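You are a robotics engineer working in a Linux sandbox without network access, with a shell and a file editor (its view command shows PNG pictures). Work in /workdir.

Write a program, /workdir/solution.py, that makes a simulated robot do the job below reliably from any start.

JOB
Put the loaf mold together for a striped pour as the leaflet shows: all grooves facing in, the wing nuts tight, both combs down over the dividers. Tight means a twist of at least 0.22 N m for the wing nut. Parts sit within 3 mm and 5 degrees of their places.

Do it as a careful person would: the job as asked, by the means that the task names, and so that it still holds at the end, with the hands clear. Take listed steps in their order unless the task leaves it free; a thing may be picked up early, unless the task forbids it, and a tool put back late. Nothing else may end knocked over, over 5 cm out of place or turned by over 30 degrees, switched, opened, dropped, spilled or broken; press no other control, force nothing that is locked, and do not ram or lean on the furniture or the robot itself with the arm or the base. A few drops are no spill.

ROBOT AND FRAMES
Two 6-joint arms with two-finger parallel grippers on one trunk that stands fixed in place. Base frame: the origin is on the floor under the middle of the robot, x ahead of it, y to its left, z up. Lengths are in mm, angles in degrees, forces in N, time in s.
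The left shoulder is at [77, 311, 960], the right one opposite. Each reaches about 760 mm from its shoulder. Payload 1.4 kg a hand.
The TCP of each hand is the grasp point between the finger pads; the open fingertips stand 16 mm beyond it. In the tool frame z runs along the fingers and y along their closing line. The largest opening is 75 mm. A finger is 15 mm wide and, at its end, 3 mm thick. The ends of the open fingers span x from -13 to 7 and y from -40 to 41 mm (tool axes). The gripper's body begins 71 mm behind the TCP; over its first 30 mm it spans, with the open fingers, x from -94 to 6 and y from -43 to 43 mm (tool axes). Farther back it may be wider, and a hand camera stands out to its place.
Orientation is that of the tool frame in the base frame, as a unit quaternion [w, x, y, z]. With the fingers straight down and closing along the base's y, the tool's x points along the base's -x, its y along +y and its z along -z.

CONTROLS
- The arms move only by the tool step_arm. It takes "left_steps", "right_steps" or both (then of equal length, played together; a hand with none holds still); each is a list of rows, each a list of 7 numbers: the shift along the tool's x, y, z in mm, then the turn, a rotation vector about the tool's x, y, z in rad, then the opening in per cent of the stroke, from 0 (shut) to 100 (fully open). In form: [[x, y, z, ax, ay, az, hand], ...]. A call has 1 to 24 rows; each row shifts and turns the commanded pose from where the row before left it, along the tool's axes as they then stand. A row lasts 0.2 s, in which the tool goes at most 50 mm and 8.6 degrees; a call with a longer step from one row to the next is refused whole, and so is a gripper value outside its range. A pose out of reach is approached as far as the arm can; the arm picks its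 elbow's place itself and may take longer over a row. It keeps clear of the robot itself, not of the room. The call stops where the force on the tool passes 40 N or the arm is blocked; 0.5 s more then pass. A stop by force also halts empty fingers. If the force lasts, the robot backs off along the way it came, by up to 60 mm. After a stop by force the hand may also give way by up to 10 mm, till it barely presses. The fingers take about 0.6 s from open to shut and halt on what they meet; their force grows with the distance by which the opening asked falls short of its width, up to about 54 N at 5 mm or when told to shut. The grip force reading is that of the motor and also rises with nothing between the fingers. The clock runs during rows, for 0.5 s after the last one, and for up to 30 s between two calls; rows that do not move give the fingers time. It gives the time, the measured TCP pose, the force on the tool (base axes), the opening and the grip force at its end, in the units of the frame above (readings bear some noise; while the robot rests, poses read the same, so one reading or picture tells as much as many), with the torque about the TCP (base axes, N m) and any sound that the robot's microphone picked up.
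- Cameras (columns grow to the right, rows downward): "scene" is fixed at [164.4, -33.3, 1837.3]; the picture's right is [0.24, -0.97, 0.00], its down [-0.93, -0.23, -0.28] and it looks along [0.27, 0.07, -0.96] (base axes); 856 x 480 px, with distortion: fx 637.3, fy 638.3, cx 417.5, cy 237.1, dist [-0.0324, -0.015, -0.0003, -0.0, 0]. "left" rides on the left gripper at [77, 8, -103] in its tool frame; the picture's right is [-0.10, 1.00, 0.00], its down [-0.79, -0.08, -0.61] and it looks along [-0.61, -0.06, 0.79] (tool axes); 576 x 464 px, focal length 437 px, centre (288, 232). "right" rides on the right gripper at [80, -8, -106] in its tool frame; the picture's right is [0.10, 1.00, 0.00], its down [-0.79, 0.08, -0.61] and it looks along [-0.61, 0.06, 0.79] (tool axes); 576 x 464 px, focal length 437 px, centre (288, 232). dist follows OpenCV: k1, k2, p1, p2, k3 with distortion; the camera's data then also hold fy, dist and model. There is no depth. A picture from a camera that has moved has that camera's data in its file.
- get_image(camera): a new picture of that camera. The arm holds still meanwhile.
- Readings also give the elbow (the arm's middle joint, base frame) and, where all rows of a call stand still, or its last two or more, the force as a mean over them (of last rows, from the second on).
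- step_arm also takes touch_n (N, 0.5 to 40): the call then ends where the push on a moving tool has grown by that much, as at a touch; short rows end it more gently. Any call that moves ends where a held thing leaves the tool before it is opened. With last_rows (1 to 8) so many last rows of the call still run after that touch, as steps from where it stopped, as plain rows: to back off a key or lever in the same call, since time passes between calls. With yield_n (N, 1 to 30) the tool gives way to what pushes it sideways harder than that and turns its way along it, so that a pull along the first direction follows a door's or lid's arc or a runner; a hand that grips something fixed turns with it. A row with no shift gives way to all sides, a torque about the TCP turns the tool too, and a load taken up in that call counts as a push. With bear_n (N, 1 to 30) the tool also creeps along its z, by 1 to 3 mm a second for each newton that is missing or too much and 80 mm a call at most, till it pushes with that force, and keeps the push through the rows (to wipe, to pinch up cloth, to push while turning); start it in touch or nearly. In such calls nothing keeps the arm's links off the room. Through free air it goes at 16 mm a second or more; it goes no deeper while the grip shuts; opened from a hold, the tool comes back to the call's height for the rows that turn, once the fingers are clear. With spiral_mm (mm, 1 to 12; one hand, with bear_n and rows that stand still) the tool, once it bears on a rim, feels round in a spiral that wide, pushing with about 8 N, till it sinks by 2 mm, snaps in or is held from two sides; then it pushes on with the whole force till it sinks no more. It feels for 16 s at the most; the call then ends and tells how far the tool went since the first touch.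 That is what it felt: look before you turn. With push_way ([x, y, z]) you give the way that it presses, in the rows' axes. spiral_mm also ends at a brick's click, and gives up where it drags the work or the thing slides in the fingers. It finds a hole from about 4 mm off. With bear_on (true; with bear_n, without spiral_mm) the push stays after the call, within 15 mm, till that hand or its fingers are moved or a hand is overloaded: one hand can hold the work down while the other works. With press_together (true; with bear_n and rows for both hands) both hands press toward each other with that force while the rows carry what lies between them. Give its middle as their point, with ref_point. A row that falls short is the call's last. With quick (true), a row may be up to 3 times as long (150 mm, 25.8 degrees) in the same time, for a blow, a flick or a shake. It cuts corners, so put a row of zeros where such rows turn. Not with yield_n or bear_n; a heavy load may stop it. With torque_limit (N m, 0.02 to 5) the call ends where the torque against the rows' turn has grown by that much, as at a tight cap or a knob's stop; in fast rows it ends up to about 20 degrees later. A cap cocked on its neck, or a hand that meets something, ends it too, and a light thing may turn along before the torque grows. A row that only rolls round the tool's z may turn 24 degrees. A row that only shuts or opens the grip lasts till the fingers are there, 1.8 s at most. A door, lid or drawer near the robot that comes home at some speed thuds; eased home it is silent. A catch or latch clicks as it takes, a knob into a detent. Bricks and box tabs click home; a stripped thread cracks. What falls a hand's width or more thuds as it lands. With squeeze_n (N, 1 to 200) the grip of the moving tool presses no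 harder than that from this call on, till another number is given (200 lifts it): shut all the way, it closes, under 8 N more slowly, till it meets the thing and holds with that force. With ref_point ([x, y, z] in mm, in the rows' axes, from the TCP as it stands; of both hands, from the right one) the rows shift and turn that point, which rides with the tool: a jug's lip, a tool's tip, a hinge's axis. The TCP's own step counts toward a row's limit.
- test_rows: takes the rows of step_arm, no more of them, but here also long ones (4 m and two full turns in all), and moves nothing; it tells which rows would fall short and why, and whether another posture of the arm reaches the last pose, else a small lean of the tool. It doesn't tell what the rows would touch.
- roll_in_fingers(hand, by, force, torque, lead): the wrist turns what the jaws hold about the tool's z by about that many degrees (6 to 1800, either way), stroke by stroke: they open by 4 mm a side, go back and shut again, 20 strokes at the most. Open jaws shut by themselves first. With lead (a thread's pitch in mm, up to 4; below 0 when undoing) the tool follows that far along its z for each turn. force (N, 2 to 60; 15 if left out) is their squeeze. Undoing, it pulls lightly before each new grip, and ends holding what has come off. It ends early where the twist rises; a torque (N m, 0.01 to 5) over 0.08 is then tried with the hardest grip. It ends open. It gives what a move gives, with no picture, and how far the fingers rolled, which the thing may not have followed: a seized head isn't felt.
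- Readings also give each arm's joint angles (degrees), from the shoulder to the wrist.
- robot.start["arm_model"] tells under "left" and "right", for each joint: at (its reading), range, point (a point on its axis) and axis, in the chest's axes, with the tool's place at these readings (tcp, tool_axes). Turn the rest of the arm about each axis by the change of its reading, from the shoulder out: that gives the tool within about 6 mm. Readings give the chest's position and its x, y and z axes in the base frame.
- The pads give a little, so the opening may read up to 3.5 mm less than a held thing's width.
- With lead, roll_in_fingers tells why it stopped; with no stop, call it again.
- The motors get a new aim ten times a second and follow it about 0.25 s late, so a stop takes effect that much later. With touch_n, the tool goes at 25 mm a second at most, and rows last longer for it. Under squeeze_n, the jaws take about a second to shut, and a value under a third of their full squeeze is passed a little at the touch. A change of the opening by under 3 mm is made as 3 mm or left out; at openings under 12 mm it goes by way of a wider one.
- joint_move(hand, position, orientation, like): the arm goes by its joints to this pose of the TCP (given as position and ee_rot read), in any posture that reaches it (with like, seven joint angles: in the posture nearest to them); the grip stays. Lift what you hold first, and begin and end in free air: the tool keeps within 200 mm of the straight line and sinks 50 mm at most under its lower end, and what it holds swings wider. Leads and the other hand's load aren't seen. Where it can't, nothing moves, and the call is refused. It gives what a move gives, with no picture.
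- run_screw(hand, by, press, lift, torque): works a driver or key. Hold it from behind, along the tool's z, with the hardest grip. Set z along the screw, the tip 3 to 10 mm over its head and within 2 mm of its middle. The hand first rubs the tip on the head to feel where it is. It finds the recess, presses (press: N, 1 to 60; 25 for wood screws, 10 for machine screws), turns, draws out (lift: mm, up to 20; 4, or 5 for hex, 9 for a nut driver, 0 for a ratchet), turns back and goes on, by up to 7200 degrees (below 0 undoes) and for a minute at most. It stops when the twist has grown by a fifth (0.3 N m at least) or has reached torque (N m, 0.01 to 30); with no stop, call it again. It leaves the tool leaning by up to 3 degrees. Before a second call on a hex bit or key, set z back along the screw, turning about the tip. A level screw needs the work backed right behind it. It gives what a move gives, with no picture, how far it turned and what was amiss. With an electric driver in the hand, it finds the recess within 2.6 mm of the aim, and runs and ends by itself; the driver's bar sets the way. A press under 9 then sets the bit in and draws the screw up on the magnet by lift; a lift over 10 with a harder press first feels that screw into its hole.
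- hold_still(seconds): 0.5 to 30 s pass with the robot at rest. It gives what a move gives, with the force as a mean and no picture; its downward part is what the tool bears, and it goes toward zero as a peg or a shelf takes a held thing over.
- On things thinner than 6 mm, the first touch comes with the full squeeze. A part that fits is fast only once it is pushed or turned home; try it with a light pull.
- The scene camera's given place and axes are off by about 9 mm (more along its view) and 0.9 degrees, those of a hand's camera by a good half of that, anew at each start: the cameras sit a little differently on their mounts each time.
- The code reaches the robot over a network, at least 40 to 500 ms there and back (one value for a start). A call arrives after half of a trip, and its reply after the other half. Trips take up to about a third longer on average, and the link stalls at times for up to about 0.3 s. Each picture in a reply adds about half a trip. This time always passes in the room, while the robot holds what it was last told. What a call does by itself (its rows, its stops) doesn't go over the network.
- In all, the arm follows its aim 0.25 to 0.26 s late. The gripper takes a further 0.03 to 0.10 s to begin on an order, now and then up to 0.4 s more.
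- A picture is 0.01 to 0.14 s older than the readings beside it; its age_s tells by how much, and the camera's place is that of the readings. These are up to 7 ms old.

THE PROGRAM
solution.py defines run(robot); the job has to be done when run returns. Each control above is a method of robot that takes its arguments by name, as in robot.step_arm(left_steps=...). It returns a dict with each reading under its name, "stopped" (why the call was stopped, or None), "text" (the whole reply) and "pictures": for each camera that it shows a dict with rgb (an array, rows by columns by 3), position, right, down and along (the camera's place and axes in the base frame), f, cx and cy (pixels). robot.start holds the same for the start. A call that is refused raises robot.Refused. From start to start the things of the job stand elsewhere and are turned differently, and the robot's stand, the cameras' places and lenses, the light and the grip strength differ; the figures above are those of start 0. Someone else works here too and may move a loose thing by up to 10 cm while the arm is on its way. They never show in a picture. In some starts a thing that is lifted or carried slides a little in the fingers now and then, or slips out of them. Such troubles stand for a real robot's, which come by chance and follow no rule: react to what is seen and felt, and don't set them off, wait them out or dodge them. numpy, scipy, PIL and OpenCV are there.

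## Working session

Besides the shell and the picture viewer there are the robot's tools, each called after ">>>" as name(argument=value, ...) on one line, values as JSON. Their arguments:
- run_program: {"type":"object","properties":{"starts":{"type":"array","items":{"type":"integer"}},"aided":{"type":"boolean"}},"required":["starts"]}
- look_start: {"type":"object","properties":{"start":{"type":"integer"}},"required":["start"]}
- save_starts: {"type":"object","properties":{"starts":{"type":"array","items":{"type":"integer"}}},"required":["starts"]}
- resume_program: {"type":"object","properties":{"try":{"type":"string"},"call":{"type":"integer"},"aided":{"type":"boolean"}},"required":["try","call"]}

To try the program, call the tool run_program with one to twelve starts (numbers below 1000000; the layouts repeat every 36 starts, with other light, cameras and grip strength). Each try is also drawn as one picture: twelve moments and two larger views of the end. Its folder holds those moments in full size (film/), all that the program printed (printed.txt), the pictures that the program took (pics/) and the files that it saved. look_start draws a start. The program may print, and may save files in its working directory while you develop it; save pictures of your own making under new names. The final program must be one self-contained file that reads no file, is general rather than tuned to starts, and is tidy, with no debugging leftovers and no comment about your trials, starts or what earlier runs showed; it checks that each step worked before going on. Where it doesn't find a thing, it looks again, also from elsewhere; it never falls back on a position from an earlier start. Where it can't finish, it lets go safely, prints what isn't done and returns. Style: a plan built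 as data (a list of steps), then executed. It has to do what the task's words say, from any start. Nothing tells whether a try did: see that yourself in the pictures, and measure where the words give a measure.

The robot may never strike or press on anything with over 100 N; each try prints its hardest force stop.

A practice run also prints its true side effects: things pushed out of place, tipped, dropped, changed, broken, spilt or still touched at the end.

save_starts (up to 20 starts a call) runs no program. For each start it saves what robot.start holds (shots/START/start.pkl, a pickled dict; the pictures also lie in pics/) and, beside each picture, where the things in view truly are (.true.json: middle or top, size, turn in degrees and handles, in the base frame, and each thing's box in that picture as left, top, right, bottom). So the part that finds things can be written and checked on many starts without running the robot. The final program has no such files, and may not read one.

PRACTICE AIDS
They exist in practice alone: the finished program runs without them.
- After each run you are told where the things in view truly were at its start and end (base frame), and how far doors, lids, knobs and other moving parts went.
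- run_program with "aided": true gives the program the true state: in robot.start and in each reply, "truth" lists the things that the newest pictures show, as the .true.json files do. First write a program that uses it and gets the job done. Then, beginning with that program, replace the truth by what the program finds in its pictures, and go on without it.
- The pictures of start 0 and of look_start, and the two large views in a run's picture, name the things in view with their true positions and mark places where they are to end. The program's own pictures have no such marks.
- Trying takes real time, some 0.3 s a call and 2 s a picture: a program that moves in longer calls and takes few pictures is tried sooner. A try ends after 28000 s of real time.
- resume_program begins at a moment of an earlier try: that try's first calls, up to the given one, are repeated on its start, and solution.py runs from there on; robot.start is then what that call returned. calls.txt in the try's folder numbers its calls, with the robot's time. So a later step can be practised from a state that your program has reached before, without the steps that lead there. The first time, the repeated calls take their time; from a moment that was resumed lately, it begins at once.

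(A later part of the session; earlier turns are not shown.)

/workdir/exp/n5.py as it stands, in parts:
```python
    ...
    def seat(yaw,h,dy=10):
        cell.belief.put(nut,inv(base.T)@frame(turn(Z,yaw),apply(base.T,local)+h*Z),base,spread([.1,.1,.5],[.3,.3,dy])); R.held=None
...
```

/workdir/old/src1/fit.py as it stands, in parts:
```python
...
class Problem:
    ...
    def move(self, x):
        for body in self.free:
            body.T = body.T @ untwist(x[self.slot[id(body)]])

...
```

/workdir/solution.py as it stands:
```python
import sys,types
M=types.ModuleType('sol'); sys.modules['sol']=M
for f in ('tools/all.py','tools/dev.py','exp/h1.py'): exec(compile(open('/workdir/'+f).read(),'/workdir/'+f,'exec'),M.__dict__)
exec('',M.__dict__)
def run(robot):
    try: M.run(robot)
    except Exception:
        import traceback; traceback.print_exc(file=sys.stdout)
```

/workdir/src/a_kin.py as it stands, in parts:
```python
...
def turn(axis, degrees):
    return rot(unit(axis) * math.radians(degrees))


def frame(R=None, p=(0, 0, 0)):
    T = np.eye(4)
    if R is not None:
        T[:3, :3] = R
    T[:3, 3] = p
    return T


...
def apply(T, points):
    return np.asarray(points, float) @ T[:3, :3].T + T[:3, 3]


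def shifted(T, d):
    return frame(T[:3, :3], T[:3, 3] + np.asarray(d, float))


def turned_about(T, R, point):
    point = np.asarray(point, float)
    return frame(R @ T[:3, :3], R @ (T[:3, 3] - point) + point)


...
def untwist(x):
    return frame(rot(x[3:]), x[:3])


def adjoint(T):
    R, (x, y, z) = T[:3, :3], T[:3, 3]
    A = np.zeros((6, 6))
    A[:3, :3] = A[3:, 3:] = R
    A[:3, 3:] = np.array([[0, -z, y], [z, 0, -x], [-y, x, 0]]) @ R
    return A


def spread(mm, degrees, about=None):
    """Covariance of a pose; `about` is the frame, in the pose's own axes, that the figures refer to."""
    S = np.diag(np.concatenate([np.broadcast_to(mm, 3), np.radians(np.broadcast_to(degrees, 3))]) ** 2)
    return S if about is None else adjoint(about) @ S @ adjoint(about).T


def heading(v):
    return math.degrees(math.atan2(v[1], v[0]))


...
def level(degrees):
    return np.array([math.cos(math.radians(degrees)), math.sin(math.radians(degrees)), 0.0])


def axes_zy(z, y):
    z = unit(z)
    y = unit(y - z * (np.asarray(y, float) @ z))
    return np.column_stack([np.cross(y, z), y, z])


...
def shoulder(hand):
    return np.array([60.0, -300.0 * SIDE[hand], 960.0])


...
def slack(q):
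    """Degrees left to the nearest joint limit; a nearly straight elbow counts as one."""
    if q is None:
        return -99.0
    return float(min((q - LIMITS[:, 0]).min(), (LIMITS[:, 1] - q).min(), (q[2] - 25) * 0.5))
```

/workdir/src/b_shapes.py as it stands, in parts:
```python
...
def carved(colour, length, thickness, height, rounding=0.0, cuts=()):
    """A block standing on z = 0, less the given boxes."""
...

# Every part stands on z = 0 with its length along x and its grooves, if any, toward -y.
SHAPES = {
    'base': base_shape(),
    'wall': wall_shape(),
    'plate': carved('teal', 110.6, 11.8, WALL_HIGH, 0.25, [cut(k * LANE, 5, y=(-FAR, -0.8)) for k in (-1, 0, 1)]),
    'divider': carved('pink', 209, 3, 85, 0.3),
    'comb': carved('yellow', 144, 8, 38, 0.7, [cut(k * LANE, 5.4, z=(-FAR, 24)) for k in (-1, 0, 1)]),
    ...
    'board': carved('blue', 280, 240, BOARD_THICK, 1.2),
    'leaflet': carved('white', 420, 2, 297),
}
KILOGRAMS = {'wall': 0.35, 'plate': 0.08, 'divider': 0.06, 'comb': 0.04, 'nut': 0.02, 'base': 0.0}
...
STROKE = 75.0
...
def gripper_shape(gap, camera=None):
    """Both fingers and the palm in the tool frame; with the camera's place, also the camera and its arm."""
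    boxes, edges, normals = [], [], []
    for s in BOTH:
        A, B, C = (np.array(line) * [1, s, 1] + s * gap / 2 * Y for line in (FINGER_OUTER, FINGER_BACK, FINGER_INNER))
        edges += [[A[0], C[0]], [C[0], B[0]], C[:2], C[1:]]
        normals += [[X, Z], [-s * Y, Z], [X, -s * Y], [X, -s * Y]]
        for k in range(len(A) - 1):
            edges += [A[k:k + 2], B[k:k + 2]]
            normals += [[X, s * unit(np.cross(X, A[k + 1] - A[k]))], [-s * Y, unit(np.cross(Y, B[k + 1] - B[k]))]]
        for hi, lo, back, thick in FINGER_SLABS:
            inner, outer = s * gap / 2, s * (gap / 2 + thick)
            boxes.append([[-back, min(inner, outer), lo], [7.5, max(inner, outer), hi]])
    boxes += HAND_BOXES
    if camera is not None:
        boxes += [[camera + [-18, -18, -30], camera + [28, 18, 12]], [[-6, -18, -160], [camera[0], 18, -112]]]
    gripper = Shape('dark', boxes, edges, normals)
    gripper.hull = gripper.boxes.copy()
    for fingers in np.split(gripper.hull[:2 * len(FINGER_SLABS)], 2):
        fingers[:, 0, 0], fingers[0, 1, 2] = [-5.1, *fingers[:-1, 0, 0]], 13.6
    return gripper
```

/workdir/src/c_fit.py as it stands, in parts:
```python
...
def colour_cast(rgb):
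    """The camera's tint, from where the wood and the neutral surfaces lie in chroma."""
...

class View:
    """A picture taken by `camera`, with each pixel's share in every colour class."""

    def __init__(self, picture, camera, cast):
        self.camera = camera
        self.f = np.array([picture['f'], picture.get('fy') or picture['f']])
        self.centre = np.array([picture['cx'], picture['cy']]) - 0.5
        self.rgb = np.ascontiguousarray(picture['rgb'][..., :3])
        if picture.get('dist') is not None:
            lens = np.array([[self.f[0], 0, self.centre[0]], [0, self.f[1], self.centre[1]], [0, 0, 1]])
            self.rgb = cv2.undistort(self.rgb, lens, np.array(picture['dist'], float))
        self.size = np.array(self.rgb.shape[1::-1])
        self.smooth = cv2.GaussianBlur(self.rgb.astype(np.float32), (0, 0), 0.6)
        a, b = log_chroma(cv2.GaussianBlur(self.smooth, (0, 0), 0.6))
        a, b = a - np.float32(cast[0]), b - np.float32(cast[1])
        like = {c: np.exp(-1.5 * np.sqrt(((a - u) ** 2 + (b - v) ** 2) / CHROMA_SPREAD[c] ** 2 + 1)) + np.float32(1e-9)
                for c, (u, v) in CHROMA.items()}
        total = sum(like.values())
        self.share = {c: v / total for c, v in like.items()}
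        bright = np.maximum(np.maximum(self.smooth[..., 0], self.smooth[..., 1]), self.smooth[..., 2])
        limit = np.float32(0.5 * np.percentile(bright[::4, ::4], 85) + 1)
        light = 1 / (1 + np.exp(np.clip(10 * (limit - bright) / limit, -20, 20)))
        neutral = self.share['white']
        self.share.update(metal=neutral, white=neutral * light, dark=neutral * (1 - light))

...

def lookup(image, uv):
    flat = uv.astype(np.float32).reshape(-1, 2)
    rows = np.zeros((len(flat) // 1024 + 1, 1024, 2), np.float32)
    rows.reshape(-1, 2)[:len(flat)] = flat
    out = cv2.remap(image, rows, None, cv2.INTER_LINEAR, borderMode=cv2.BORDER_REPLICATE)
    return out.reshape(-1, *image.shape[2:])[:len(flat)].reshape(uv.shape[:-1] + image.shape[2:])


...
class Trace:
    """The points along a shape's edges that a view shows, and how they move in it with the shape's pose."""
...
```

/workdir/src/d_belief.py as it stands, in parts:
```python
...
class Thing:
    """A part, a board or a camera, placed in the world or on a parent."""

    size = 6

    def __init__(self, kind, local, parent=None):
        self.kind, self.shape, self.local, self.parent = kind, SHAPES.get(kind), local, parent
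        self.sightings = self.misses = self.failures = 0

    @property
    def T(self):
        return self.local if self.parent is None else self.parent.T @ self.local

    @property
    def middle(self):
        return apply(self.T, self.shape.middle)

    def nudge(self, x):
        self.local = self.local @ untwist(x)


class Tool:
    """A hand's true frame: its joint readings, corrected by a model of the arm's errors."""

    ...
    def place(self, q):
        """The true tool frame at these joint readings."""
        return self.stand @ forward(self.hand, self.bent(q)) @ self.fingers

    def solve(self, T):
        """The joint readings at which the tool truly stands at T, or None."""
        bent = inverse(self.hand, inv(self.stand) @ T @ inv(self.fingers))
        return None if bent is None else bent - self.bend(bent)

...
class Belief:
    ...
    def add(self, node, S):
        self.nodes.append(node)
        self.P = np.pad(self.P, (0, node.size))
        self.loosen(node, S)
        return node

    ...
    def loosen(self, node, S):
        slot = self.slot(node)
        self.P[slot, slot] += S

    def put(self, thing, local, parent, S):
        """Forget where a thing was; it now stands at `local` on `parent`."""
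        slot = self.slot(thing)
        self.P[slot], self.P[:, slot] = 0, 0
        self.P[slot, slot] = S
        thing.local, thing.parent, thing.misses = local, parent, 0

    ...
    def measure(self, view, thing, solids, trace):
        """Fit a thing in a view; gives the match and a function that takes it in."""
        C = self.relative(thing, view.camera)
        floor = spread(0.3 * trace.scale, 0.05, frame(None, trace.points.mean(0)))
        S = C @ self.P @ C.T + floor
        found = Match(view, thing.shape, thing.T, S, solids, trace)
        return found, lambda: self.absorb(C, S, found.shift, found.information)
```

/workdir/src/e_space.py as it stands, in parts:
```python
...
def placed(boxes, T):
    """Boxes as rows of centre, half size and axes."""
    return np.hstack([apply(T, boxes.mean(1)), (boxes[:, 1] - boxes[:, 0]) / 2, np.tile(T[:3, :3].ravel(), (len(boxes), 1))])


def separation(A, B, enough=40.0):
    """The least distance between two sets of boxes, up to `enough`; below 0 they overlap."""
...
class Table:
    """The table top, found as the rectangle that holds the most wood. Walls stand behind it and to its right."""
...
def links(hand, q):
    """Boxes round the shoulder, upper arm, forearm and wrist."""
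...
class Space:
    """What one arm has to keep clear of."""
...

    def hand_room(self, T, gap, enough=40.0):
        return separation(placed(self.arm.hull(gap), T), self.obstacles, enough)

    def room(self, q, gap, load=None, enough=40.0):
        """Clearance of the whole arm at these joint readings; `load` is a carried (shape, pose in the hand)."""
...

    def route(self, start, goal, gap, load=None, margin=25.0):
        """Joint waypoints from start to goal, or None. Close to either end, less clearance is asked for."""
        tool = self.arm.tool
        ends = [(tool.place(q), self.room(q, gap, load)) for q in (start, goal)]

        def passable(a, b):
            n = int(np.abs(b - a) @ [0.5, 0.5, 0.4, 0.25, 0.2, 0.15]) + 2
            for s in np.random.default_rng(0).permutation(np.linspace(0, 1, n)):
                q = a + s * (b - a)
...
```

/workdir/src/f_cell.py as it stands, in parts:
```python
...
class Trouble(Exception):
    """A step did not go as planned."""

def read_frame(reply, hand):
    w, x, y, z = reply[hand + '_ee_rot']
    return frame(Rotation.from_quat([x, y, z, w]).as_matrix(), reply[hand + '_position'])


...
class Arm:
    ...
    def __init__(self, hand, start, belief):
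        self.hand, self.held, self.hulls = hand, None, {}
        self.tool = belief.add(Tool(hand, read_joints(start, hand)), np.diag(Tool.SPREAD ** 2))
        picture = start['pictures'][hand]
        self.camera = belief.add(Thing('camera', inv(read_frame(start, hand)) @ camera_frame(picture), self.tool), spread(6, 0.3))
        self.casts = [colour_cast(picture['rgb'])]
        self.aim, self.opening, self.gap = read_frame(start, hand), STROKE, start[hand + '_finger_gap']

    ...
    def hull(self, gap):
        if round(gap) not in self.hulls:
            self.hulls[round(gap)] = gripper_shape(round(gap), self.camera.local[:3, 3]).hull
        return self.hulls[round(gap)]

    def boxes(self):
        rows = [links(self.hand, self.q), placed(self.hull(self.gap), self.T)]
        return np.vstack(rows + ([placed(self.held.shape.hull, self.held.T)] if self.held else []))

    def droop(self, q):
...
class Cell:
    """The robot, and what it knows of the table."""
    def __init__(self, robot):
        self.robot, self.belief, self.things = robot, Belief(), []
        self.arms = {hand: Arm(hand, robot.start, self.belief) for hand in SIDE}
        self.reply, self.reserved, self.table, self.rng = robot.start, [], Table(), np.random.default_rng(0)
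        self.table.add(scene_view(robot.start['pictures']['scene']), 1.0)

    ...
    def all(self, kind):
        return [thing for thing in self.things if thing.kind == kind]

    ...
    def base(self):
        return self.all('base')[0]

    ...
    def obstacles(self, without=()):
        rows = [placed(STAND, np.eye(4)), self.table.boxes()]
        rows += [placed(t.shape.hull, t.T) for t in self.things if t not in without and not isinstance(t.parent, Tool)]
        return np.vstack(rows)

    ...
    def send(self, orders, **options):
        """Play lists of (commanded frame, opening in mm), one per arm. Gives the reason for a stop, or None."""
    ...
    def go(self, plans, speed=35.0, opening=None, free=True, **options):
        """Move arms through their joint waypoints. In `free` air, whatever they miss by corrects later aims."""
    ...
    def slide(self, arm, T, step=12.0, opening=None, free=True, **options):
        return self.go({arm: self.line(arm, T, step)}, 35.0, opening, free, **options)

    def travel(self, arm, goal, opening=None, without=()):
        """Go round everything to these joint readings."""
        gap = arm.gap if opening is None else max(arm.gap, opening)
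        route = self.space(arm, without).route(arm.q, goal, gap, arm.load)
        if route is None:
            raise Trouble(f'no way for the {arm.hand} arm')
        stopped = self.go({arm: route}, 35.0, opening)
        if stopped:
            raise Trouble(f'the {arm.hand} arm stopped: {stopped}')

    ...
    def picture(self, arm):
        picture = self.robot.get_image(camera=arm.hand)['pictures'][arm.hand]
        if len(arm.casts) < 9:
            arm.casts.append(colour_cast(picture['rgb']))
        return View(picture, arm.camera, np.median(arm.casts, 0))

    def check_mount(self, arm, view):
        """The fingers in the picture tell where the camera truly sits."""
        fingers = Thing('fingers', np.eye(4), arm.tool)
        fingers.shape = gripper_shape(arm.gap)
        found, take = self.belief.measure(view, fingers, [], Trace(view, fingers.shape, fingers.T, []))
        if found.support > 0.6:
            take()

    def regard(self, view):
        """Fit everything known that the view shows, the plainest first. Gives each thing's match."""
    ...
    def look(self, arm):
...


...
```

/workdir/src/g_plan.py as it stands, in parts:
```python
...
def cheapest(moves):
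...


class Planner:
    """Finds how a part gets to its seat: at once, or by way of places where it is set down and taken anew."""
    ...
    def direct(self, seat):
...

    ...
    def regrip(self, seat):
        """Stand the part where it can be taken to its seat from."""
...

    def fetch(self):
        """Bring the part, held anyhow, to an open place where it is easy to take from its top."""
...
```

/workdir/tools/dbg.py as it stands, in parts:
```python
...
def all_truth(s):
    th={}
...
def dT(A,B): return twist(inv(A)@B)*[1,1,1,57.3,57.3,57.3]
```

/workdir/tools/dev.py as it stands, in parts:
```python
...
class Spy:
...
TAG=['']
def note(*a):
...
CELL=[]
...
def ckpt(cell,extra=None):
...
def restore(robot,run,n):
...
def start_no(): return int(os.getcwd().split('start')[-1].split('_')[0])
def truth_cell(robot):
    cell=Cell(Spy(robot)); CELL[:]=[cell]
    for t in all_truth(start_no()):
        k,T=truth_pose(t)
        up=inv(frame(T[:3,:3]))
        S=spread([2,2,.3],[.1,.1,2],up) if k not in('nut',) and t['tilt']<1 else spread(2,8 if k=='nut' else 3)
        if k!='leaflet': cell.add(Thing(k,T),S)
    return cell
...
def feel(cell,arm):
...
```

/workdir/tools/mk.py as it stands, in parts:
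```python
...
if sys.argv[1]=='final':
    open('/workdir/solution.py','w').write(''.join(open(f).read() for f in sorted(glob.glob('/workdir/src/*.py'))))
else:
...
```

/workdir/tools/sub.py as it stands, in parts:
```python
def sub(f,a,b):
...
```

```bash
cd /workdir && ls exp tools runs && cat exp/nlib.py && cat tools/dbg.py tools/all.py tools/off.py tools/v.py tools/sub.py && cat exp/t_plan.py
```

```text
exp:
e1.py
e2.py
e3.py
e4.py
e5.py
fit0.py
h1.py
mini.py
n1.py
n2.py
n3.py
n4.py
n5.py
nlib.py
t_arm.py
t_arm2.py
t_ba.py
t_class.py
t_dims.py
t_ekf.py
t_finger0.py
t_finger1.py
t_nut0.py
t_p2.py
t_plan.py
t_play.py
t_play2.py
t_play3.py
t_space.py
t_stat.py
t_table.py
t_trunk.py

runs:
003_start0
004_start0
005_start0
005_start8
006_start0
006_start8
007_start8
008_start8
009_start8
010_start8
011_start8
012_start8
013_start8
014_start19

tools:
__pycache__
all.py
dbg.py
dev.py
mk.py
mont.py
off.py
sub.py
v.py
def go_true(cell,arm,T,opening=None,without=()):
    q=arm.tool.solve(T); note('to',T[:3,3],'q',q,'slack',slack(q)); cell.travel(arm,q,opening,without)
def hold(cell,arm,thing,S):
    cell.belief.put(thing,inv(arm.T)@thing.T,arm.tool,S); arm.held=thing
def drop(cell,arm,T,S):
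    cell.belief.put(arm.held,T,None,S); arm.held=None
def tip_grasp(nut,lean,flip):
    R=nut.T[:3,:3]; up=unit(R[:,2]*[1,1,0]); span=np.cross(Z,up)
    z=-Z*math.cos(math.radians(lean))-up*math.sin(math.radians(lean))
    G=frame(axes_zy(z,flip*span)); c=apply(nut.T,[0,0,13]); 
    G[:3,3]=c-z*8
    low=apply(G,[[6.7,0,13.6],[-5.1,0,13.6],[-8,0,10]])[:,2].min()
    return shifted(G,(c[2]-7.0-low)*Z)
def watch(cell,arm,P,az,el,d):
    sp=cell.space(arm); best=None
    eye=P+d*(level(az)*math.cos(math.radians(el))+Z*math.sin(math.radians(el)))
    for r in range(0,360,15):
        C=frame(axes_zy(P-eye,Z)@turn(Z,r)@turn(X,-12),eye); q=arm.tool.solve(C@inv(arm.camera.local))
        if slack(q)>3:
            sc=min(sp.room(q,75),25)+.3*min(slack(q),20)
            if best is None or sc>best[0]: best=(sc,q)
    note('watch',best); cell.travel(arm,best[1])
def rel(cell,a,b,T):
    S=cell.belief.covariance(a,b); return f"rel {dT(b.T@T,a.T)} sd {np.sqrt(np.diag(S))*[1,1,1,57,57,57]}"
def viewpoints(cell,arm,P,count=40,distance=(150,330),rise=(15,75),seed=0):
    rng=np.random.default_rng(seed); space=cell.space(arm); out=[]; mount=inv(arm.camera.local)
    solids=[(gripper_shape(cell.other(arm).gap),cell.other(arm).T)]
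    home=heading(shoulder(arm.hand)-P)
    for _ in range(count*60):
        el=math.radians(rng.uniform(*rise)); way=level(home+rng.normal(0,60))*math.cos(el)+Z*math.sin(el)
        C=frame(axes_zy(-way,X)@turn(Z,rng.uniform(0,360))@turn(X,-rng.uniform(3,14)),P+way*rng.uniform(*distance))
        q=arm.tool.solve(C@mount)
        if slack(q)>5 and space.room(q,STROKE,None,26)>25:
            out.append((q,C))
            if len(out)==count: break
    return out
def watch(cell,arm,P):
    c=viewpoints(cell,arm,P)
    o=cell.other(arm); solids=[(gripper_shape(o.gap),o.T)]
    pts=P+np.array([[0,0,0],[0,0,6],[0,0,-5.]])
    sc=[np.linalg.norm(C[:3,3]-P)+200*abs(C[2,2])+300*sight(pts,C[:3,3],solids)[0].mean() for q,C in c]
    for k in np.argsort(sc):
        try: cell.travel(arm,c[k][0],STROKE); note('watch',len(c),c[k][0],c[k][1][:3,3]-P); return
        except Trouble as e: note(e)
# debugging helpers (exec after the sources)
import sys,pickle,json,glob
sys.path.insert(0,'/workdir/tools')
from mont import load,grid,folder
np.set_printoptions(precision=2,suppress=True,linewidth=220)
def overlay(view,things,extra=(),sc=1,crop=None):
    im=cv2.resize(np.ascontiguousarray(view.rgb[:,:,::-1]),None,fx=sc,fy=sc,interpolation=cv2.INTER_CUBIC)
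    for th in things:
        t=Trace(view,th.shape,th.T,[(o.shape,o.T) for o in things if o is not th]+list(extra),3.0)
        if not t.count: continue
        t.probe(4)
        for u,s in zip((t.uv+.5)*sc-.5,t.support()):
            c=(0,255,0) if s>.5 else (0,0,255)
            x,y=int(u[0]+.5),int(u[1]+.5); im[y:y+1+(sc>1.5),x:x+1+(sc>1.5)]=c
    if crop: im=im[int(crop[1]*sc):int(crop[3]*sc),int(crop[0]*sc):int(crop[2]*sc)]
    return np.ascontiguousarray(im)
def truth_pose(t):
    k=t['name'].split()[-1]; R=turn(Z,t['yaw']+{'plate':-90,'comb':90,'board':90,'leaflet':0}.get(k,0)); c=np.array(t['centre'],float)
    if k=='leaflet': return k,frame(R@turn(X,-27),c+R@[0,-96,0]+[0,0,740-c[2]])
    if k=='nut' and t['tilt']>45: R=R@turn(X,90); c[2]=t['foot_top_z'][0]+7.5; return k,frame(R,c-R@SHAPES[k].middle)
    if k=='wall' and t['tilt']>45: R=R@turn(X,90); return k,frame(R,c-R@SHAPES[k].middle)
    if k=='wall': return k,frame(R,c-R@SHAPES[k].middle)
    return k,frame(R,[*c[:2],t['foot_top_z'][0]])
def all_truth(s):
    th={}
    for c in ('scene','left','right'):
        for t in json.load(open(f'/workdir/shots/{s%36}/pics/000_{c}.true.json'))['things']: th[(t['name'],tuple(t['centre']))]=t
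    return list(th.values())
def read_pose(r,h):
    q=r[h+'_ee_rot']; return frame(Rotation.from_quat([*q[1:],q[0]]).as_matrix(),r[h+'_position'])
def classpic(v):
    pal=dict(white=[255,255,255],wood=[60,130,190],blue=[200,80,0],teal=[160,160,0],pink=[180,80,255],yellow=[0,255,255],dark=[40,40,40])
    return sum(v.share[c][...,None]*np.float32(p) for c,p in pal.items()).astype(np.uint8)
def dT(A,B): return twist(inv(A)@B)*[1,1,1,57.3,57.3,57.3]
import glob as _g
for _f in sorted(_g.glob('/workdir/src/*.py'))+['/workdir/tools/dbg.py']: exec(compile(open(_f).read(),_f,'exec'))
# offline: exec(open('/workdir/tools/off.py').read())
import sys
sys.modules['sol']=sys.modules['__main__']
exec(open('/workdir/tools/all.py').read()); exec(open('/workdir/tools/dev.py').read()); Cell.regard=_regard
def shot(run,n):
    raw,pic,hand=pickle.load(open(folder(run)+f'/dbg/{n:04d}.pkl','rb')); cell=undump(raw)[0]; arm=cell.arms[hand]
    return cell,arm,View(pic,arm.camera,np.median(arm.casts,0))
# v.py RUN FROM TO [COLS] [SCALE] [CROP] : montage of the overlay pictures
import sys,glob,cv2,os
sys.path.insert(0,'/workdir/tools')
from mont import folder,grid
a=sys.argv; fs=sorted(glob.glob(folder(a[1])+'/dbg/*.jpg')); n=lambda f:int(os.path.basename(f)[:4])
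if ',' in a[2]: want=eval(a[2]); fs=[f for f in fs if n(f) in want]
else: fs=[f for f in fs if int(a[2])<=n(f)<=int(a[3])]
sc=float(a[5]) if len(a)>5 else 1; c=eval(a[6]) if len(a)>6 else (0,0,999,999)
print([n(f) for f in fs])
grid([cv2.resize(cv2.imread(f)[c[1]:c[3],c[0]:c[2]],None,fx=sc,fy=sc,interpolation=cv2.INTER_AREA if sc<1 else cv2.INTER_CUBIC) for f in fs],int(a[4]) if len(a)>4 else 3)
def sub(f,a,b):
    f='/workdir/'+f if not f.startswith('/') else f
    s=open(f).read(); assert s.count(a)==1,(f,a[:80],s.count(a)); open(f,'w').write(s.replace(a,b))
exec(open('/workdir/tools/off.py').read())
def offline_cell(s):
    class R: start=pickle.load(open(f'/workdir/shots/{s}/start.pkl','rb'))
    c=Cell(R)
    for t in all_truth(s):
        k,T=truth_pose(t)
        if k!='leaflet': c.add(Thing(k,T),spread(1,1))
    d=[t for t in all_truth(s) if t['name'].endswith('comb')]
    B=min(c.all('board'),key=lambda t:t.T[1,3]).T
    if B[1,3]<0: c.table.near=round((B[0,3]-201-180)/50)*50+180; c.table.right=round((B[1,3]-330+490)/50)*50-490
    return c
def base_target(c):
    ys=[t.T[1,3] for t in c.all('board')]; y=np.mean(ys) if len(ys)==2 else c.base.T[1,3]
    return frame(turn(Z,90),[max(c.table.near+70,350),y,TABLE])
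if __name__=='__main__':
  for s in eval(sys.argv[1]):
    c=offline_cell(s); B=base_target(c); out=[]; t0=time.time()
    c.reserved=[placed(c.base.shape.hull,between(c.base.T,B,u)) for u in (0,.5,1)]
    lean=lambda m:round(math.degrees(math.acos(min(1,-(m.thing.T@m.grip.local)[2,2]))))
    show=lambda m:f'{m.arm.hand[0]}{lean(m)}({m.cost:.0f})'
    for n in c.all('nut')+c.all('wall'):
        if separation(placed(n.shape.hull,n.T),np.vstack(c.reserved))<8:
            m=Planner(c,n).fetch()
            if m: out.append('clear:'+show(m)); n.local=m.rest
            else: out.append('clearFAIL'); c.forget(n)
    c.base.local=B; c.reserved=[]
    for seat in WALL_SEATS+PLATE_SEATS+NUT_SEATS+DIVIDER_SEATS+COMB_SEATS:
        txt=seat.kind[0].upper()
        for n in range(4):
            P=[Planner(c,th) for th in c.all(seat.kind) if th.parent is None]
            if not P: txt+='?'; break
            m=cheapest(p.direct(seat) for p in P)
            if m: txt+=show(m); m.thing.local,m.thing.parent=m.pose,c.base; break
            m=cheapest(p.regrip(seat) for p in P); sep='>'
            if not m: m=cheapest(p.fetch() for p in P); sep='~'
            if not m or n==3: th=P[0].thing; txt+='FAIL'+str(th.middle.round()); th.local,th.parent=seat.poses[0],c.base; break
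            txt+=show(m)+sep; m.thing.local=m.rest
        out.append(txt)
    print(s,c.base.T[:2,3].round(),' '.join(out),f'{time.time()-t0:.0f}s',flush=True)
```

View /workdir/start0/pics/000_scene.png

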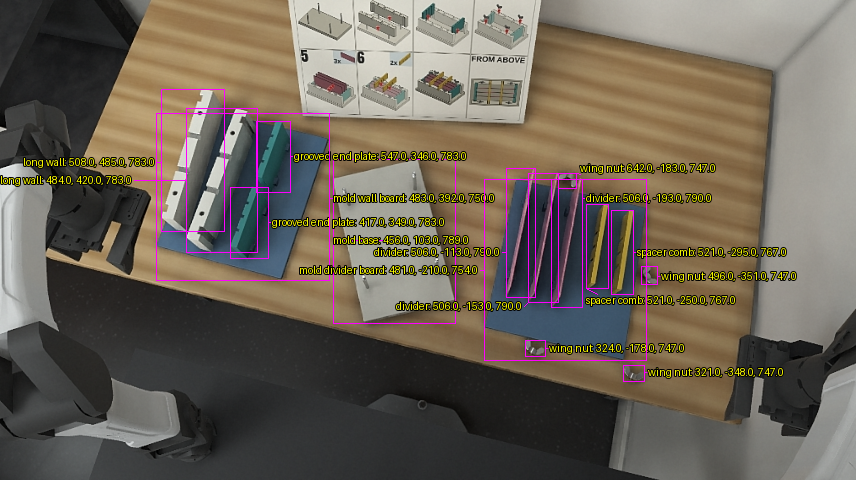

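```bash
cd /workdir
python - <<'E'
exec(open('/workdir/tools/sub.py').read())
# Lens / View split
s=open('src/c_fit.py').read()
a=s.index('class View:'); b=s.index('def lookup(')
new='''class Lens:
    """The geometry of a picture taken by `camera`."""

    def __init__(self, picture, camera):
        self.camera = camera
        self.f = np.array([picture['f'], picture.get('fy') or picture['f']])
        self.centre = np.array([picture['cx'], picture['cy']]) - 0.5
        self.size = np.array(picture['rgb'].shape[1::-1])

    @property
    def T(self):
        return self.camera.T

    def pixels(self, points):
        """Pixels of points given in the camera's frame."""
        return points[..., :2] / np.maximum(points[..., 2:], 1.0) * self.f + self.centre

    def project(self, points):
        return self.pixels(apply(inv(self.T), points))

    def inside(self, uv, margin=2):
        return ((uv >= margin) & (uv <= self.size - 1 - margin)).all(-1)

    def shows(self, points, margin=2):
        return self.inside(self.project(points), margin) & ((points - self.T[:3, 3]) @ self.T[:3, 2] > 30)

    def on_level(self, uv, z):
        """Where the rays through these pixels meet the horizontal plane at z."""
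        xy = (np.asarray(uv, float) - self.centre) / self.f
        T = self.T
        d = np.concatenate([xy, np.ones_like(xy[..., :1])], -1) @ T[:3, :3].T
        return T[:3, 3] + d * (z - T[2, 3]) / np.minimum(d[..., 2:], -1e-3)


class View(Lens):
    """A picture, with each pixel's share in every colour class."""

    def __init__(self, picture, camera, cast):
        super().__init__(picture, camera)
        self.rgb = np.ascontiguousarray(picture['rgb'][..., :3])
        if picture.get('dist') is not None:
            lens = np.array([[self.f[0], 0, self.centre[0]], [0, self.f[1], self.centre[1]], [0, 0, 1]])
            self.rgb = cv2.undistort(self.rgb, lens, np.array(picture['dist'], float))
'''
old=s[a:b]
body=old[old.index("        self.smooth = cv2.GaussianBlur"):old.index("    @property")]
open('src/c_fit.py','w').write(s[:a]+new+body+'\n'+s[b:])
sub('src/b_shapes.py',"""    'leaflet': carved('white', 420, 2, 297),
}""","""    'leaflet': leaflet_shape(),
}""")
sub('src/b_shapes.py',"""# Every part stands on z = 0""","""def leaflet_shape():
    leaflet = carved('white', 420, 2, 297)
    leaflet.hull = np.array([[[-214, -8, -10], [214, 120, 302]]], float)
    return leaflet


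# Every part stands on z = 0""")
sub('src/b_shapes.py',"[[camera + [-18, -18, -30], camera + [28, 18, 12]], [[-6, -18, -160], [camera[0], 18, -112]]]","[[camera + [-18, -18, -30], camera + [20, 18, 8]], [[-6, -18, -160], [camera[0], 18, -112]]]")
sub('src/d_belief.py',"""        self.sightings = self.misses = self.failures = 0
""","""        self.sightings = self.misses = self.failures = 0
        self.seat = self.nominal = None
""")
sub('src/d_belief.py',"""    def nudge(self, x):
        self.local = self.local @ untwist(x)
""","""    @property
    def held(self):
        return isinstance(self.parent, Tool)

    def nudge(self, x):
        self.local = self.local @ untwist(x)

    def play(self, mm, degrees):
        \"\"\"Covariance of a slip between the pads, or of a shift on what the thing stands on.\"\"\"
        if self.held:
            firm = 0.6 if self.kind == 'nut' else 0.08
            return spread(mm * np.array([1, 0.1, 1]), degrees * np.array([firm, 1, firm]), inv(self.local) @ frame(None, 5 * Z))
        return spread(mm * np.array([1, 1, 0.05]), degrees * np.array([0.05, 0.05, 1]), frame(self.T[:3, :3].T, self.shape.middle))
""")
sub('src/f_cell.py',"""        self.casts = [colour_cast(picture['rgb'])]
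""","""        self.casts, self.lens = [colour_cast(picture['rgb'])], Lens(picture, None)
""")
sub('src/f_cell.py',"""        self.reply, self.reserved, self.table, self.rng = robot.start, [], Table(), np.random.default_rng(0)
""","""        self.reply, self.table, self.rng = robot.start, Table(), np.random.default_rng(0)
        self.clips, self.reserved = [], []
""")
sub('src/f_cell.py',"""self.table.boxes()]
        rows += [placed(t.shape.hull, t.T) for t in self.things if t not in without and not isinstance(t.parent, Tool)]""","""self.table.boxes(), *self.clips]
        rows += [placed(t.shape.hull, t.T) for t in self.things if t not in without and not t.held]""")
sub('src/f_cell.py',"""    def boxes(self):
        rows = [links(self.hand, self.q), placed(self.hull(self.gap), self.T)]
        return np.vstack(rows + ([placed(self.held.shape.hull, self.held.T)] if self.held else []))
""","""    def boxes(self, q=None, gap=None):
        q = self.q if q is None else q
        T = self.tool.place(q)
        rows = [links(self.hand, q), placed(self.hull(gap or self.gap), T)]
        return np.vstack(rows + ([placed(self.held.shape.hull, T @ self.held.local)] if self.held else []))
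""")
sub('tools/dbg.py',"c[2]=t['foot_top_z'][0]+7.5;","c[2]=755.5 if c[2]>752 else 747.5;")
sub('tools/dev.py',"        if k!='leaflet': cell.add(Thing(k,T),S)","        cell.add(Thing(k,T),S)")
sub('tools/mk.py',"''.join(open(f).read() for f in sorted(glob.glob('/workdir/src/*.py')))","''.join(l for f in sorted(glob.glob('/workdir/src/*.py')) for l in open(f) if not l.strip().startswith('note('))")
E
cat > src/h_hands.py <<'E'


# ---------------------------------------------------------------- handling

SQUEEZE = {'nut': 18, 'base': 12}
CLIP_HIGH = 30.0


class Lost(Trouble):
    """A thing is not where it was believed to be."""

    def __init__(self, thing):
        super().__init__(f'lost sight of a {thing.kind}')
        self.thing = thing


class Hands(Cell):
    """Reaching, watching, taking and putting down."""

    def park(self, arm):
        side = -SIDE[arm.hand]
        self.travel(arm, arm.tool.solve(frame(TOOL_DOWN, [270, 340 * side, 1030])))

    def reach(self, arm, T, opening=None, onward=(), without=()):
        """Travel to a true pose. The other arm makes way if it is near that pose or those that follow."""
        goals = [arm.tool.solve(pose) for pose in (T, *onward)]
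        if min(map(slack, goals)) < 0:
            raise Trouble('a place is out of reach')
        other = self.other(arm)
        if min(separation(arm.boxes(q, opening), other.boxes()) for q in goals) < 30:
            self.park(other)
        try:
            self.travel(arm, goals[0], opening, without)
        except NoWay:
            self.park(other)
            self.travel(arm, goals[0], opening, without)

    def expect(self, arm, *things):
        """Look, and follow these things if they have shifted a little. Gives those that were seen."""
        view = self.picture(arm)
        matches = self.regard(view)
        for thing in things:
            for mm, degrees in ((3, 3), (9, 10)):
                if thing in matches and not matches[thing].good:
                    matches[thing] = self.follow(view, thing, thing.play(mm, degrees))
        return [thing for thing in things if thing in matches and matches[thing].good]

    def follow(self, view, thing, S):
        """Fit a thing that may have moved by S; the belief changes only if it fits well."""
        before, solids = self.belief.P.copy(), self.solids(thing)
        self.belief.loosen(thing, S)
        found, take = self.belief.measure(view, thing, solids, Trace(view, thing.shape, thing.T, solids))
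        found.good = found.support > 0.65 and found.surprise < 25
        note('   follow', thing.kind, round(found.support, 2), found.good and dT(thing.T, found.T))
        if found.good:
            take()
        else:
            self.belief.P = before
        return found

    def viewpoints(self, arm, point, count, keep_clear=(), distance=(150, 330), rise=(15, 75)):
        """Joint readings at which the arm's camera looks at a point."""
        space = Space(arm, np.vstack([self.space(arm).obstacles, *keep_clear]))
        home, mount, found = heading(shoulder(arm.hand) - point), inv(arm.camera.local), []
        for _ in range(count * 60):
            up = math.radians(self.rng.uniform(*rise))
            way = level(home + self.rng.normal(0, 60)) * math.cos(up) + Z * math.sin(up)
            R = axes_zy(-way, X) @ turn(Z, self.rng.uniform(0, 360)) @ turn(X, -self.rng.uniform(3, 14))
            q = arm.tool.solve(frame(R, point + way * self.rng.uniform(*distance)) @ mount)
            if slack(q) > 5 and space.room(q, STROKE, None, 26) > 25:
                found.append(q)
                if len(found) == count:
                    break
        if space.room(arm.q, STROKE, None, 26) > 20:
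            found.append(arm.q)
        return found

    def watch(self, arm, things, points, keep_clear=()):
        """Bring a free hand's camera to where it best tells how these things stand at these points."""
        others = [(gripper_shape(self.other(arm).gap), self.other(arm).T)]
        fingers, prior = gripper_shape(STROKE), np.linalg.inv(spread(2, 2))

        def doubt(q):
            T = arm.tool.place(q)
            arm.lens.camera, total = Thing('camera', T @ arm.camera.local), 0.0
            for thing in things:
                solids = others + [(fingers, T)] + [(t.shape, t.T) for t in self.things if t is not thing and t.parent]
                trace = Trace(arm.lens, thing.shape, thing.T, solids, 10.0)
                H = prior.copy()
                if trace.count:
                    weight = trace.weight / (1 + 0.16 * np.bincount(trace.edge, trace.weight))[trace.edge]
                    H += (trace.J.T * weight) @ trace.J
                for p in apply(inv(thing.T), points):
                    A = adjoint(frame(None, -p))[:3]
                    total += np.trace(A @ np.linalg.solve(H, A.T))
            return total * (0.7 if q is arm.q else 1 + np.abs(q - arm.q).sum() / 1500)

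        for q in sorted(self.viewpoints(arm, np.mean(points, 0), 24, keep_clear), key=doubt)[:4]:
            try:
                if q is not arm.q:
                    self.travel(arm, q, STROKE)
                return True
            except NoWay:
                continue
        return False

    def shut(self, arm, kind):
        self.send({arm: [(arm.aim, 0.0)] * 6}, squeeze_n=SQUEEZE.get(kind, 200))

    def attach(self, arm, thing):
        """The pads have centred the part between them and, unless it is a nut, squared it."""
        local = inv(arm.T) @ thing.T
        if thing.kind != 'nut':
            across = local[:3, np.abs(local[1, :3]).argmax()]
            local = turned_about(local, rot(np.cross(across * np.sign(across[1]), Y)), 5 * Z)
        middle = apply(local, thing.shape.middle)
        local = shifted(local, -middle[1] * Y)
        self.belief.put(thing, local, arm.tool, spread(0.1, 0.1))
        self.belief.loosen(thing, thing.play(1.5, 4 if thing.kind == 'nut' else 2))
        arm.held, thing.seat = thing, None
        arm.tool.load = KILOGRAMS[thing.kind]

    def detach(self, arm, T, parent, S):
        thing, arm.held, arm.tool.load = arm.held, None, 0.0
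        self.belief.put(thing, T if parent is None else inv(parent.T) @ T, parent, S)

    def check_grip(self, arm, width):
        if abs(arm.gap - width + 0.5) > min(4.0, 0.75 * width):
            thing = arm.held
            self.detach(arm, thing.T, None, spread(20, 30))
            raise Lost(thing)

    def take(self, move):
        """Come down over a part, looking on the way, grip it and lift it."""
        arm, thing, grip = move.arm, move.thing, move.grip
        note('TAKE', thing.kind, arm.hand, thing.middle, 'lean', round(math.degrees(math.acos(-(thing.T @ grip.local)[2, 2]))), 'cost', round(move.cost, 1))

        def above(height):
            return shifted(thing.T @ grip.local, height * Z)

        start = next((h for h in (75, 55) if self.space(arm, alone=True).fits(above(h), grip.opening, 15)), LIFT)
        self.reach(arm, above(start), grip.opening, [above(0)])
        if not self.expect(arm, thing):
            raise Lost(thing)
        if start > LIFT:
            self.slide(arm, above(LIFT - 10 * (thing.kind == 'nut')))
            self.expect(arm, thing)
        self.slide(arm, above(8), 8.0)
        self.expect(arm, thing)
        self.slide(arm, above(0), 4.0, free=False)
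        note('   at grip', dT(above(0), arm.T))
        self.shut(arm, thing.kind)
        note('   shut', feel(self, arm))
        if abs(arm.gap - grip.width + 0.5) > min(4.0, 0.75 * grip.width):
            self.fingers(arm, grip.opening)
            self.belief.loosen(thing, thing.play(3, 10))
            self.slide(arm, shifted(arm.T, LIFT * Z))
            raise Trouble(f'missed the grip on a {thing.kind}')
        if thing.kind in ('plate', 'divider') and thing.parent is None and not thing.handled:
            self.clips.append(placed(thing.shape.bounds[None] * [1, 1, 0] + [[-3, -8, 0], [3, 8, CLIP_HIGH]], thing.T))
        thing.handled = True
        self.attach(arm, thing)
        lift = next(h for h in (70, 55, 45, LIFT, 0) if slack(arm.tool.solve(shifted(arm.T, h * Z))) > 2)
        self.slide(arm, shifted(arm.T, lift * Z), 8.0)
        note('   lifted', feel(self, arm))
        self.check_grip(arm, grip.width)
        self.expect(arm, thing)
        note('   in hand', dT(inv(grip.local), thing.local))

    def carry(self, arm, grip, T, onward=()):
        """Bring the held part to T and see how it now sits in the hand."""
        thing = arm.held
        try:
            self.reach(arm, T @ inv(thing.local), None, [pose @ inv(thing.local) for pose in onward])
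        finally:
            self.check_grip(arm, grip.width)
        self.belief.loosen(thing, thing.play(0.7, 1))
        self.expect(arm, thing)

    def lower(self, arm, T, step=8.0, **options):
        """Move the held part straight to T."""
        return self.slide(arm, T @ inv(arm.held.local), step, **options)

    def let_go(self, arm, grip, T, parent, S):
        self.detach(arm, T, parent, S)
        self.go({arm: [arm.q]}, free=False)
        self.fingers(arm, grip.opening, squeeze_n=200)
        lift = next(h for h in (55, 45, LIFT, 25, 0) if slack(arm.tool.solve(shifted(arm.T, h * Z))) > 1)
        self.slide(arm, shifted(arm.T, lift * Z))

    def put_down(self, move):
        arm, thing = move.arm, move.thing
        note('PUT', thing.kind, move.rest[:3, 3])
        self.carry(arm, move.grip, shifted(move.pose, LIFT * Z), [move.pose])
        self.lower(arm, shifted(move.pose, 5 * Z))
        self.lower(arm, shifted(move.pose, -2.0 * Z), 2.0, free=False)
        note('   down', dT(move.pose, thing.T), feel(self, arm))
        rest = shifted(move.rest, (thing.T - move.pose)[:3, 3] * [1, 1, 0])
        self.let_go(arm, move.grip, rest, None, spread(0.5, 0.5))
        self.belief.loosen(thing, thing.play(3, 10) if thing.kind == 'nut' else thing.play(1.5, 2))
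        if not self.expect(arm, thing):
            raise Lost(thing)
E
cat > src/i_fitting.py <<'E'


# ---------------------------------------------------------------- fitting the parts

def ends(shape, share=0.85):
    return np.array([share * shape.bounds[0, 0] * X, share * shape.bounds[1, 0] * X])


class Fitter(Hands):
    """Puts parts into their seats."""

    def seated(self, kind):
        return [thing for thing in self.all(kind) if thing.seat]

    def goal(self, seat, pose):
        """Where a part has to come down, given how the parts that guide it truly stand."""
        guides = self.seated(seat.guide)
        if guides:
            def offset(point, guide):
                return (apply(guide.local @ inv(guide.nominal), point) - point) * [1, 1, 0]

            points = apply(pose, ends(SHAPES[seat.kind])) * [1, 1, 0] + WALL_TOP * Z
            a, b = (offset(p, min(guides, key=lambda guide: np.linalg.norm(guide.nominal[:3, 3] - p))) for p in points)
            shift, length = (a + b) / 2, pose[:3, 0]
            if seat.kind == 'comb':
                shift += length * (np.mean([offset(points.mean(0), divider) for divider in self.seated('divider')], 0) - shift) @ length
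            pose = shifted(pose @ frame(rot(Z * ((b - a) @ pose[:3, 1]) / np.linalg.norm(points[1] - points[0]))), shift)
        return self.base.T @ pose

    def misfit(self, thing, goal):
        """The largest sideways miss of a part's lower ends, and their heights above the goal."""
        points = ends(thing.shape)
        d = apply(inv(goal) @ thing.T, points) - points
        return float(np.linalg.norm(d[:, :2], axis=1).max()), d[:, 2]

    def look_at_work(self, arm, both=True):
        self.belief.loosen(self.base, self.base.play(0.15, 0.05))
        for eye in (self.other(arm), arm) if both and self.watched else (arm,):
            self.expect(eye, self.base, *filter(None, [arm.held]))

    def line_up(self, arm, goal, height, tolerance):
        """Hold the part just above its goal and correct what the cameras show to be off."""
        for attempt in range(4):
            self.lower(arm, shifted(goal(), height * Z), 6.0)
            self.look_at_work(arm, attempt == 0)
            miss, heights = self.misfit(arm.held, goal())
            note('   line up', dT(goal(), arm.held.T), round(miss, 2))
            if miss < tolerance and abs(heights.mean() - height) < 2:
                break

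    def stir(self, arm, T, radius, sink=0.0):
        """Lead the held part round T in a widening spiral, and back."""
        hand = T @ inv(arm.held.local)
        offsets = [radius * (k + 5) / 25 * level(50 * k) - sink * k / 20 * Z for k in range(21)] + [-sink * Z]
        waypoints = [arm.tool.solve(shifted(hand, d)) for d in offsets]
        if min(map(slack, waypoints)) < 0:
            raise Trouble('a seat is out of reach')
        self.go({arm: waypoints}, free=False)

    def engage(self, arm, goal, height):
        """Get the part's lower edge past this height."""
        for attempt in range(6):
            self.line_up(arm, goal, height + 3, 0.6)
            self.lower(arm, shifted(goal(), (height - 5) * Z), 2.0, free=False)
            for radius in (2.5 + 0.4 * attempt, 4.0 + 0.6 * attempt, None):
                self.look_at_work(arm, False)
                heights = self.misfit(arm.held, goal())[1]
                note('   engage', dT(goal(), arm.held.T), heights - height, feel(self, arm))
                if heights.max() < height - 2.0:
                    return
                if radius:
                    self.stir(arm, shifted(goal(), (height - 4) * Z), radius, 2.0)
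            self.belief.loosen(arm.held, arm.held.play(0.5, 1))
        raise Trouble(f'a {arm.held.kind} does not go in')

    def insert(self, move, seat):
        arm, thing, grip = move.arm, move.thing, move.grip
        note('INSERT', seat.name)

        def goal():
            return self.goal(seat, move.pose)

        self.carry(arm, grip, shifted(goal(), (seat.entry + 15) * Z), [goal()])
        keep_clear = [arm.boxes(arm.tool.solve(goal() @ inv(thing.local)), grip.opening)]
        points = apply(shifted(goal(), seat.entry * Z), ends(thing.shape))
        self.watched = self.watch(self.other(arm), [thing, *(self.seated(seat.guide) or [self.base])], points, keep_clear)
        self.look_at_work(arm)
        self.engage(arm, goal, seat.entry)
        self.lower(arm, shifted(goal(), -3 * Z), 4.0, free=False, touch_n=12)
        for attempt in range(5):
            self.look_at_work(arm, attempt > 0)
            heights = self.misfit(thing, goal())[1]
            note('   sunk', dT(goal(), thing.T), heights, feel(self, arm))
            if heights.max() < 1.5:
                break
            self.stir(arm, shifted(goal(), max(heights.mean() - 8, -5) * Z), 2.5 + attempt, 3.0)
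            self.lower(arm, shifted(goal(), -3 * Z), 4.0, free=False, touch_n=12)
        if seat.kind == 'wall':
            self.lower(arm, shifted(goal() @ frame(None, 4 * Y), -1 * Z), 2.0, free=False)
        self.let_go(arm, grip, goal(), self.base, spread([0.8, 0.8, 1.0], 0.5))
        thing.seat, thing.nominal = seat, move.pose
        self.look_at_work(arm)
        self.expect(arm, thing)
        note('   seated', dT(thing.nominal, thing.local))
E
python - <<'E'
exec(open('/workdir/tools/sub.py').read())
sub('src/d_belief.py',"        self.seat = self.nominal = None\n","        self.seat, self.nominal, self.handled = None, None, False\n")
sub('src/f_cell.py','''def read_frame(''','''class NoWay(Trouble):
    """No clear route was found."""


def read_frame(''')
sub('src/f_cell.py',"raise Trouble(f'no way for the","raise NoWay(f'no way for the")
sub('src/e_space.py','''    def route(self''','''    def fits(self, T, gap, margin):
        q = self.arm.tool.solve(T)
        return slack(q) > 3 and self.room(q, gap, None, margin + 1) > margin

    def route(self''')
sub('src/e_space.py','''    def hand_room(self, T, gap, enough=40.0):
        return separation(placed(self.arm.hull(gap), T), self.obstacles, enough)

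''','')
sub('src/f_cell.py',"        self.clips, self.reserved = [], []\n","        self.clips, self.reserved, self.watched = [], [], False\n")
sub('tools/dev.py',"cell=Cell(Spy(robot)); CELL","cell=TOP()(Spy(robot)); CELL")
sub('tools/dev.py',"def truth_cell(robot):","def TOP():\n    c=Cell\n    while c.__subclasses__(): c=c.__subclasses__()[0]\n    return c\ndef truth_cell(robot):")
E
cat exp/n5.py | head -40; cat exp/h1.py | head -20; python - <<'E'
import json,sys
sys.path.insert(0,'/workdir/tools')
exec(open('/workdir/tools/all.py').read())
for s in range(36):
    b=[t for t in all_truth(s) if t['name']=='mold base'][0]
    print(s,b['centre'][:2],round(b['yaw']),end=' | ')
E
```

```text
exec(open('/workdir/exp/nlib.py').read())
def run(robot):
    cell,local=restore(robot,12,173); R=cell.arms['right']; L=cell.arms['left']; base=cell.all('base')[0]; nut=[t for t in cell.all('nut') if t.parent is base][0]
    def st(): return f"nut-stud {(nut.T[:3,3]-apply(base.T,local)).round(2)} yaw {heading(nut.T[:3,0]):.0f} "
    def seat(yaw,h,dy=10):
        cell.belief.put(nut,inv(base.T)@frame(turn(Z,yaw),apply(base.T,local)+h*Z),base,spread([.1,.1,.5],[.3,.3,dy])); R.held=None
    H=lambda yaw: frame(turn(Z,yaw),nut.T[:3,3])@frame(axes_zy(-Z,Y),[0,0,16])
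    off=0 if abs(wrap(heading(R.T[:3,0])-heading(H(140)[:3,0])))<90 else 180
    def roll(deg,n,opening,**k):
        A=R.aim; return cell.send({R:[(A@frame(turn(Z,deg*(j+1)/n)),opening) for j in range(n)]},**k)
    for k in range(8):
        TAG[0]=f'back{k}'
        y0=heading(nut.T[:3,0]); y0=305+wrap(y0-305,180) if abs(wrap(y0-305,180))<25 else 305
        cur=heading(R.T[:3,0])-heading(H(off)[:3,0]); cur=200+wrap(cur-200)
        roll(cur-y0,9,46); note('back',feel(cell,R)); cell.slide(R,H(y0+off)); cell.look(R); note(st(),feel(cell,R),cell.reply['t'])
        TAG[0]=f'turn{k}'
        cell.fingers(R,0,squeeze_n=40)
        for j in range(1 if k<2 else 6):
            stop=roll(180/(1 if k<2 else 6),8 if k<2 else 3,0,torque_limit=.35); note(heading(R.T[:3,0]),feel(cell,R))
            if stop: break
        cell.fingers(R,46); seat(heading(R.T[:3,0])-heading(H(off)[:3,0]),(nut.T[2,3]-apply(base.T,local)[2])-.5,25); cell.look(R); note(st())
        tell(cell,'nut')
        if stop: break
    ckpt(cell,local)
exec(open('/workdir/exp/nlib.py').read())
def run(robot):
    cell=truth_cell(robot); L=cell.arms['left']
    v=cell.picture(L); cell.check_mount(L,v); cell.regard(v)
    note('camera',L.camera.local[:3,3])
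    def probe(P,az,lean,roll):
        R=turn(Z,az)@turn(Y,-lean)@TOOL_DOWN@turn(Z,roll); T=frame(R,[*P,TABLE]); 
        low=min(r[2]-np.abs(r[12:])@r[3:6] for r in placed(L.hull(40),T))-TABLE
        T=shifted(T,(-low+12)*Z); q=L.tool.solve(T)
        if slack(q)<2: note(az,lean,roll,'unreachable',q); return
        cell.travel(L,q,40); cell.look(L)
        for k in range(4):
            st=cell.slide(L,shifted(L.T,-18*Z),step=3,free=False)
            if cell.reply['left_force'][2]>2.5 or st or (read_frame(cell.reply,'left')[2,3]-L.aim[2,3])>7: break
        T=L.T; h=placed(L.hull(40),T); lows=np.array([r[2]-np.abs(r[12:])@r[3:6] for r in h])-TABLE
        note(f'lean {lean} roll {roll} up-in-tool {T[2,:3]} tcp height {T[2,3]-TABLE:.1f} model lows fingers {lows[:-4].min():.1f} rest {lows[-4:]}',feel(cell,L),[l for l in cell.reply['text'].split('\n') if 'lean' in l or 'touch' in l])
        cell.slide(L,shifted(L.T,30*Z))
    for lean in (0,40,48,56,64): probe([425,0],-40,lean,0)
    for lean in (-36,-44,-52): probe([300,150],-32,lean,0)
    for lean in (40,55): probe([425,0],-40,lean,90); probe([425,0],-40,lean,-90)
0 [456.0, 103.0] 27 | 1 [458.0, -57.0] -85 | 2 [414.0, 138.0] -80 | 3 [465.0, -25.0] -91 | 4 [502.0, 29.0] 17 | 5 [514.0, 127.0] -81 | 6 [434.0, 97.0] -15 | 7 [436.0, 16.0] -93 | 8 [439.0, 12.0] -83 | 9 [427.0, 71.0] -88 | 10 [545.0, 28.0] -92 | 11 [560.0, 113.0] -90 | 12 [474.0, 24.0] -97 | 13 [487.0, -9.0] -53 | 14 [570.0, -5.0] -76 | 15 [565.0, 15.0] -88 | 16 [400.0, 50.0] -80 | 17 [413.0, -24.0] -96 | 18 [521.0, -70.0] -97 | 19 [530.0, 30.0] -91 | 20 [368.0, -28.0] 39 | 21 [528.0, 80.0] 30 | 22 [418.0, -36.0] 162 | 23 [555.0, 90.0] -83 | 24 [387.0, 134.0] -91 | 25 [366.0, -38.0] 6 | 26 [581.0, -12.0] 88 | 27 [464.0, 43.0] 94 | 28 [482.0, 30.0] -6 | 29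 [362.0, -51.0] -19 | 30 [360.0, 43.0] -15 | 31 [470.0, 86.0] -80 | 32 [508.0, -34.0] -91 | 33 [508.0, 33.0] 78 | 34 [462.0, 82.0] -85 | 35 [514.0, 71.0] 161 | 
```

```bash
cd /workdir && cat > exp/i1.py <<'E'
SEATS=WALL_SEATS+PLATE_SEATS
FROM=None
def fit(cell,seat):
    TAG[0]=seat.name
    for n in range(4):
        P=[Planner(cell,th) for th in cell.all(seat.kind) if not th.seat]
        m=cheapest(p.direct(seat) for p in P)
        if m:
            cell.take(m); cell.insert(m,seat); return
        m=cheapest(p.regrip(seat) for p in P) or cheapest(p.fetch() for p in P)
        cell.take(m); cell.put_down(m)
def run(robot):
    if FROM: cell,_=restore(robot,*FROM)
    else:
        cell=truth_cell(robot)
        for a in cell.arms.values():
            v=cell.picture(a); cell.check_mount(a,v); cell.regard(v)
        for a in cell.arms.values():
            cell.park(a); cell.look(a)
        for a in cell.arms.values():
            cell.watch(a,[cell.base],[cell.base.middle]); cell.look(a)
    for seat in SEATS:
        if any(t.seat and t.seat.name==seat.name for t in cell.things): continue
        fit(cell,seat); ckpt(cell)
E
python tools/mk.py i1
```

```text
(no output)
```

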